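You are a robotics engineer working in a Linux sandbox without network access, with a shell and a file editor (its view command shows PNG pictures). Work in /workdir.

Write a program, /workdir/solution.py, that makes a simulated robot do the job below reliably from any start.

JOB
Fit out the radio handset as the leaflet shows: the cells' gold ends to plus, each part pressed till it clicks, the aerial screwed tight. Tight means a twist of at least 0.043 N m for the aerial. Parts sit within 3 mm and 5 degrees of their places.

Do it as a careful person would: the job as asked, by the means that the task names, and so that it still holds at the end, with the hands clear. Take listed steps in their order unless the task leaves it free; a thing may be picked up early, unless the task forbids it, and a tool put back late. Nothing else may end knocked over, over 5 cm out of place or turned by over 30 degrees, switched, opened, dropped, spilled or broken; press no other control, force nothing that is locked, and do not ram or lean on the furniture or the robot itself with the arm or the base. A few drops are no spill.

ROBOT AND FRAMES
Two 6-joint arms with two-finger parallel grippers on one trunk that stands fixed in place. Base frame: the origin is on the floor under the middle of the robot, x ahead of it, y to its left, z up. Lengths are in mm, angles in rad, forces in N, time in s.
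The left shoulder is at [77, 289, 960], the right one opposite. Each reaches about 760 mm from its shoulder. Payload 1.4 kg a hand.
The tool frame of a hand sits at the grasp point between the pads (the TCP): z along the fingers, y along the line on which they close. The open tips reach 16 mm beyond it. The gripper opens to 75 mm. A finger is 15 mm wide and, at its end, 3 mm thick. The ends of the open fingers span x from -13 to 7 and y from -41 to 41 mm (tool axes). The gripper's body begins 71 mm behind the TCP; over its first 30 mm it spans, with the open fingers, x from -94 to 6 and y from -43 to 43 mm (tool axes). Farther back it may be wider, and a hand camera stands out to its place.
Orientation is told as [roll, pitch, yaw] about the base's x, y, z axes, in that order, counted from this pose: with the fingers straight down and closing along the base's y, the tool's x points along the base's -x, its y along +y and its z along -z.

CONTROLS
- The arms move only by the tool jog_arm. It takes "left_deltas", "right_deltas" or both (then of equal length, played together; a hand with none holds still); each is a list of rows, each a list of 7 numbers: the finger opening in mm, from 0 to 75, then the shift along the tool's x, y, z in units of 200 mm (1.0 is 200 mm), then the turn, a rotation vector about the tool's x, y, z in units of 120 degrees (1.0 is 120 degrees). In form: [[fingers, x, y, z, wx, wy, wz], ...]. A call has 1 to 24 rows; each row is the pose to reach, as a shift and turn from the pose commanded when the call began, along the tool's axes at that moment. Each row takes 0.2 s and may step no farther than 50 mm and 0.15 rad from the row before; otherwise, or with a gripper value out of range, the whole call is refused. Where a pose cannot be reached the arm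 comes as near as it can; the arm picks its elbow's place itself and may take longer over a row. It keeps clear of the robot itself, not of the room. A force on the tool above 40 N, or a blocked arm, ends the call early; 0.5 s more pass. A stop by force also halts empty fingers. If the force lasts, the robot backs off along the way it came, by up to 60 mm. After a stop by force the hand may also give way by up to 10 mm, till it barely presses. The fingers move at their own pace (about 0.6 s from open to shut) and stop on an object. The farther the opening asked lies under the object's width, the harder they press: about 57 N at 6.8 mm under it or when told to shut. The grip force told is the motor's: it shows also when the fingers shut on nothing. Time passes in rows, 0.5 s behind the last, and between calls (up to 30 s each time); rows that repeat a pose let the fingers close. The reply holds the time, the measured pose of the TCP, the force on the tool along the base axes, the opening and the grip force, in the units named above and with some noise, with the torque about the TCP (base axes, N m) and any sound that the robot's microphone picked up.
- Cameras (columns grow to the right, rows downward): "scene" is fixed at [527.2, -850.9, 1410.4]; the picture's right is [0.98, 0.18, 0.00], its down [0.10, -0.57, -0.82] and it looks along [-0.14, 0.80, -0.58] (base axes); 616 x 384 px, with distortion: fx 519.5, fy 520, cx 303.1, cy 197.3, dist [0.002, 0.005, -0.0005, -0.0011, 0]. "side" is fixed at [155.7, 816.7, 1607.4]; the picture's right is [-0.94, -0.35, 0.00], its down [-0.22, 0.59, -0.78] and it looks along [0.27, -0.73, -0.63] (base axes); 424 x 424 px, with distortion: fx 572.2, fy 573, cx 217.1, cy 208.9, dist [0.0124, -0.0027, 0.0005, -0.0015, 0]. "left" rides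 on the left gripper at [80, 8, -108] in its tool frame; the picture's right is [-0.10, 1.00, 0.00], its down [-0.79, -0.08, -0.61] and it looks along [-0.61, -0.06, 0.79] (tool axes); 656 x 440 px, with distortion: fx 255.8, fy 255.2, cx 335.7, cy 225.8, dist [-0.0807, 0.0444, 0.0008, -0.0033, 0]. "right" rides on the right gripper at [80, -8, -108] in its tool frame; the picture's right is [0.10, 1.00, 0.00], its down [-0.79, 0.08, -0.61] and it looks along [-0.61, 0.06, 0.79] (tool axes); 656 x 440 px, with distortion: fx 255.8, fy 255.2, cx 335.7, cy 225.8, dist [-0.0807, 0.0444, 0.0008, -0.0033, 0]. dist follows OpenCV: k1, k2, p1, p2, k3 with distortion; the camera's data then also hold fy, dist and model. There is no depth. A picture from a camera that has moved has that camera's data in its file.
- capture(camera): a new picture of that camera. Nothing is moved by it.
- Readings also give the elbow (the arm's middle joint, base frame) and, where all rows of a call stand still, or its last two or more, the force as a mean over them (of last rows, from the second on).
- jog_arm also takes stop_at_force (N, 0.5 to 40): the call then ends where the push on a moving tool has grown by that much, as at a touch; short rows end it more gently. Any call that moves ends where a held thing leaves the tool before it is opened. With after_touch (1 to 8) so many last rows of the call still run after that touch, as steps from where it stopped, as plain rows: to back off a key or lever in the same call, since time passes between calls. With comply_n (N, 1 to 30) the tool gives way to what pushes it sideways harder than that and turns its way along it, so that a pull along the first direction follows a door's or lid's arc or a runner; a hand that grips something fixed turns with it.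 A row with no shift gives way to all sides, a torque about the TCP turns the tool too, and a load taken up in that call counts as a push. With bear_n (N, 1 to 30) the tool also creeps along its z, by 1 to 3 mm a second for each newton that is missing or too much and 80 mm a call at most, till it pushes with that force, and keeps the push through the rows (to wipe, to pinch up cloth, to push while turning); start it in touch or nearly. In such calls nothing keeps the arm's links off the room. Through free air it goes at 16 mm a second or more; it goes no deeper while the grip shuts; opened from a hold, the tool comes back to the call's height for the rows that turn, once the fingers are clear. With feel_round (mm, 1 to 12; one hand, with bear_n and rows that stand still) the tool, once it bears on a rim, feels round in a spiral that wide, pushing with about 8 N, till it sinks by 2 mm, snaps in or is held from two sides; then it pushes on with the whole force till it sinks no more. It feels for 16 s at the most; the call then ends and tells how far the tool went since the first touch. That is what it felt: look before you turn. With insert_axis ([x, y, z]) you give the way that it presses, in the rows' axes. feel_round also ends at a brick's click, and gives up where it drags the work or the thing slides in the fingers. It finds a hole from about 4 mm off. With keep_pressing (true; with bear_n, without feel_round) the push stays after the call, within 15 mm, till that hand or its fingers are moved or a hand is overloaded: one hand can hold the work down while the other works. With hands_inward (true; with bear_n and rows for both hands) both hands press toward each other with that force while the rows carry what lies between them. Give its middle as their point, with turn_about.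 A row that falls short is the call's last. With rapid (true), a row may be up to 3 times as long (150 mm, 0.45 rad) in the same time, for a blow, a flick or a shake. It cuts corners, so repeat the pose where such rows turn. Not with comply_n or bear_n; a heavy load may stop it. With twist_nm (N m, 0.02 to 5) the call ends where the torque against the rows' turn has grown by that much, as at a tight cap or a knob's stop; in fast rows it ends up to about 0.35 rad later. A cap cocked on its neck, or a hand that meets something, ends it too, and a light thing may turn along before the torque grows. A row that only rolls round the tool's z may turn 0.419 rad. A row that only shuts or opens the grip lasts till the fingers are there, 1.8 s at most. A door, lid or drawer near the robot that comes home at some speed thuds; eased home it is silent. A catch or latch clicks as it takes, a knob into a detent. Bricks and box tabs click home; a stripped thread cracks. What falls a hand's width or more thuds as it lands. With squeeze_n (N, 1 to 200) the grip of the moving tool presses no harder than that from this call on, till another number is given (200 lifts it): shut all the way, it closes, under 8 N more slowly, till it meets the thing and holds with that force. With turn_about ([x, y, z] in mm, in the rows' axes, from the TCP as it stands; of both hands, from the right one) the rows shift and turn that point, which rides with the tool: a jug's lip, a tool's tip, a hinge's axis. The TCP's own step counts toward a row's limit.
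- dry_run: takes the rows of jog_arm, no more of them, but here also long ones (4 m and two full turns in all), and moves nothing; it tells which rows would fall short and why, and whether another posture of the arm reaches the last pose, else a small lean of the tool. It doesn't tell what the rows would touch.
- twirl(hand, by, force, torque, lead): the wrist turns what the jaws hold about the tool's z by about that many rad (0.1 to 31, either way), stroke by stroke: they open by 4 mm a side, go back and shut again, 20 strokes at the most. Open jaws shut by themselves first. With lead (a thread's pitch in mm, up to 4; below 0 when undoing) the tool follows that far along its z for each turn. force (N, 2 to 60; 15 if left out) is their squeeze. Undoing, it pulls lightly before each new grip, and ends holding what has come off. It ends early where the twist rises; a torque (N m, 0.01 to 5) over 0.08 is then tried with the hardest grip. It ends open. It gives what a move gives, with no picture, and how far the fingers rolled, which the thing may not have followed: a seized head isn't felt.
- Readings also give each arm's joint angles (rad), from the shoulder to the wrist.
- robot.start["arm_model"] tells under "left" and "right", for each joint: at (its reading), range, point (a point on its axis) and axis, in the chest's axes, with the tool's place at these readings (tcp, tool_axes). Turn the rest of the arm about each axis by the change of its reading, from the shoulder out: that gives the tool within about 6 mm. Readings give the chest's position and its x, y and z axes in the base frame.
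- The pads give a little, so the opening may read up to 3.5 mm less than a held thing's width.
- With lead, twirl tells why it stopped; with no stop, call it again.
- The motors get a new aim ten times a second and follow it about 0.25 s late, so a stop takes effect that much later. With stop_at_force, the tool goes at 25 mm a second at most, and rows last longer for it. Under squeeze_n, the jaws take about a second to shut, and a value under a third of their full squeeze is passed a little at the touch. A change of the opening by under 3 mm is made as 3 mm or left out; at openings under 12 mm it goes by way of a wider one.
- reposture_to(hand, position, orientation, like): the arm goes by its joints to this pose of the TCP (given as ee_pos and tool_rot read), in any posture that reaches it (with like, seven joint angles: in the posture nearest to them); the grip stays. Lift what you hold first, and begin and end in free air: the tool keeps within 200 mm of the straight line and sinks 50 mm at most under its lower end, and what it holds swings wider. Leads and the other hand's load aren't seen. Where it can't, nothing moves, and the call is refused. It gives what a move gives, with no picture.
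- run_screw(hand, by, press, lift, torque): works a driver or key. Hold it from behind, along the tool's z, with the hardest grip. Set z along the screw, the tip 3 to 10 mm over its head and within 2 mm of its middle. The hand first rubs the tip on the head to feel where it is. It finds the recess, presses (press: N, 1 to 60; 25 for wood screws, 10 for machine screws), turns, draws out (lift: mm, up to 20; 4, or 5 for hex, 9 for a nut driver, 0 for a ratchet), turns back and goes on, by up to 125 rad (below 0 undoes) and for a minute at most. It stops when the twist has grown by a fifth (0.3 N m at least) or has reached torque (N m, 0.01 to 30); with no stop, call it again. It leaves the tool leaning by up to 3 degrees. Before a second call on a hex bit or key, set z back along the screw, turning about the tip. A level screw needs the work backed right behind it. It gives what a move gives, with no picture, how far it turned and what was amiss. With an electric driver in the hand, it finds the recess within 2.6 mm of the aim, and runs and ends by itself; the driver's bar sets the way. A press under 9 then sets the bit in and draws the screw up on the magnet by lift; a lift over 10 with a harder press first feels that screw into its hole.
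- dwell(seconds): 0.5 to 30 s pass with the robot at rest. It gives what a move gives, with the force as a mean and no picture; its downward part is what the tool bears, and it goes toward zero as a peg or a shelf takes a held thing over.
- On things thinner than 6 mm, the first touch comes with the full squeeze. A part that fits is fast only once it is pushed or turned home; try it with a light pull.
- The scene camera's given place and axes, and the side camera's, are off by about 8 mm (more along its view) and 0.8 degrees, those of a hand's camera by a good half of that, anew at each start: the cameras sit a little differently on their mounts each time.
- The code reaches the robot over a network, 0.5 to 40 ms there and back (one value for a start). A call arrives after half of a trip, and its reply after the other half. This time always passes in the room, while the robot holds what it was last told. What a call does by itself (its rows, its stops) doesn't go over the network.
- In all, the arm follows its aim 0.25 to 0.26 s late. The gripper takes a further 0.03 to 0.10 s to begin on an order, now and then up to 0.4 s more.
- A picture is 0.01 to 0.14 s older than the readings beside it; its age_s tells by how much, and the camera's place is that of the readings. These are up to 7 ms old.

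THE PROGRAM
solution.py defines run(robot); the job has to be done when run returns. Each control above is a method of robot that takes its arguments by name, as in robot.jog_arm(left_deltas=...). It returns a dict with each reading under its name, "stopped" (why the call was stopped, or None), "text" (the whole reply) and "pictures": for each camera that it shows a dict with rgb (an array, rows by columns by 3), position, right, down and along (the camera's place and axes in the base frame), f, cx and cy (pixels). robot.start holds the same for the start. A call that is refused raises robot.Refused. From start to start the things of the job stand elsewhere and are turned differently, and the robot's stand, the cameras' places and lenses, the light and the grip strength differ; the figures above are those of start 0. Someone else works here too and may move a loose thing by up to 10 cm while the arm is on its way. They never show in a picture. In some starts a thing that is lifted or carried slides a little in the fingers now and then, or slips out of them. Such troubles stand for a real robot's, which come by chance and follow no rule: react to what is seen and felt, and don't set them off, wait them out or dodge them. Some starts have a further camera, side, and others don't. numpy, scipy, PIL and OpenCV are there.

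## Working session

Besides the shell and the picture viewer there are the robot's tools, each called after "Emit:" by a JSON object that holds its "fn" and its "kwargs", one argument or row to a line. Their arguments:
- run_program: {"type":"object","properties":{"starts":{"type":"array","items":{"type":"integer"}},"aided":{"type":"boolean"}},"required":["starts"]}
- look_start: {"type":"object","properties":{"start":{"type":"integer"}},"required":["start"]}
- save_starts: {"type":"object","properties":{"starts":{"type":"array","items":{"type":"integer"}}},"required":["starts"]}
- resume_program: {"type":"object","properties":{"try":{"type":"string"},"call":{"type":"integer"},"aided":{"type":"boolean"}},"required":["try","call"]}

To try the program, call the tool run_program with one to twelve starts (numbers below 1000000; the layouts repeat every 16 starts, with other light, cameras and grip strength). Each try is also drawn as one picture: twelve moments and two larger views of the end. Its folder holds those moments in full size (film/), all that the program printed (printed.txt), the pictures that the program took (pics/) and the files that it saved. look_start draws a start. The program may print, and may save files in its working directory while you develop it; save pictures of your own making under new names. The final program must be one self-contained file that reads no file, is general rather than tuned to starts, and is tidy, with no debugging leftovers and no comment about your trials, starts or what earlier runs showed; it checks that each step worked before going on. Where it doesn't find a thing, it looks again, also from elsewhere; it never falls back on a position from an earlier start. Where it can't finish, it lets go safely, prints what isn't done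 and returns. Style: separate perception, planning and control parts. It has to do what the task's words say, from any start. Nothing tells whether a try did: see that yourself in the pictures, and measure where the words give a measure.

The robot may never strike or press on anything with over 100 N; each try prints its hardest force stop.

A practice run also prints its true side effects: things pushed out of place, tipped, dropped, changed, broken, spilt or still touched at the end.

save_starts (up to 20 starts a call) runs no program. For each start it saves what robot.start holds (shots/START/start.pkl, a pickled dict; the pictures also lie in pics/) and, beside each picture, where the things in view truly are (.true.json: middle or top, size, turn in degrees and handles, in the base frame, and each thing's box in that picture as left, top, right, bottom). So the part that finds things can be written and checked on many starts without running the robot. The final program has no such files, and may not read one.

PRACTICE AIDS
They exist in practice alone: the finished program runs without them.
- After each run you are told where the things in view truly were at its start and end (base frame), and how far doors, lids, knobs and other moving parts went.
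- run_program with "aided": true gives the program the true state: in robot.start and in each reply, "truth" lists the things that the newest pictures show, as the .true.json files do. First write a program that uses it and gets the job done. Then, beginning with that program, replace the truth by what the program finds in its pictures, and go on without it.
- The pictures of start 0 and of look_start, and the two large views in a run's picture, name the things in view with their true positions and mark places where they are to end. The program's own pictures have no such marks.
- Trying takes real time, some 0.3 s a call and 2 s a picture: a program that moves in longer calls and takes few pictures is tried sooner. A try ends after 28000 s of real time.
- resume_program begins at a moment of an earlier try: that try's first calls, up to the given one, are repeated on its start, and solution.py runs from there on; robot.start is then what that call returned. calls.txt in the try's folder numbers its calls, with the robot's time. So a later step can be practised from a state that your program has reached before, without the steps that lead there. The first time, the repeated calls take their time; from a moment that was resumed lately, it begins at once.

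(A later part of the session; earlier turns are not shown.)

View /workdir/tmp/m.png

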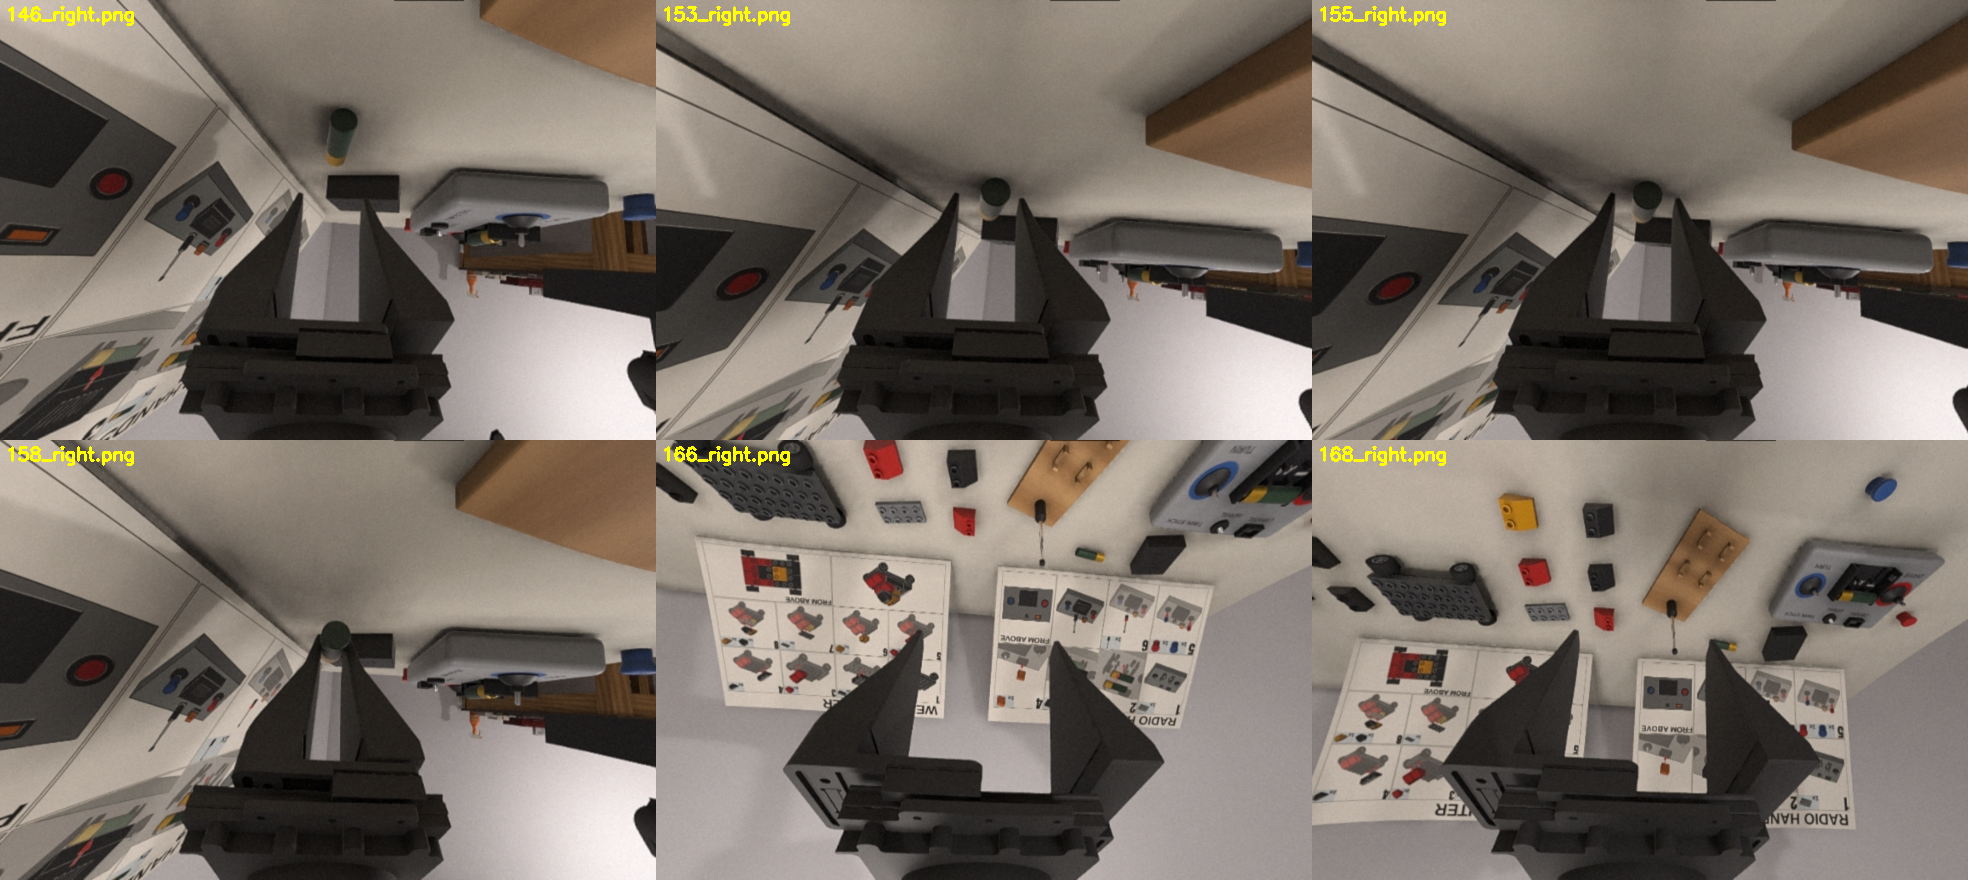

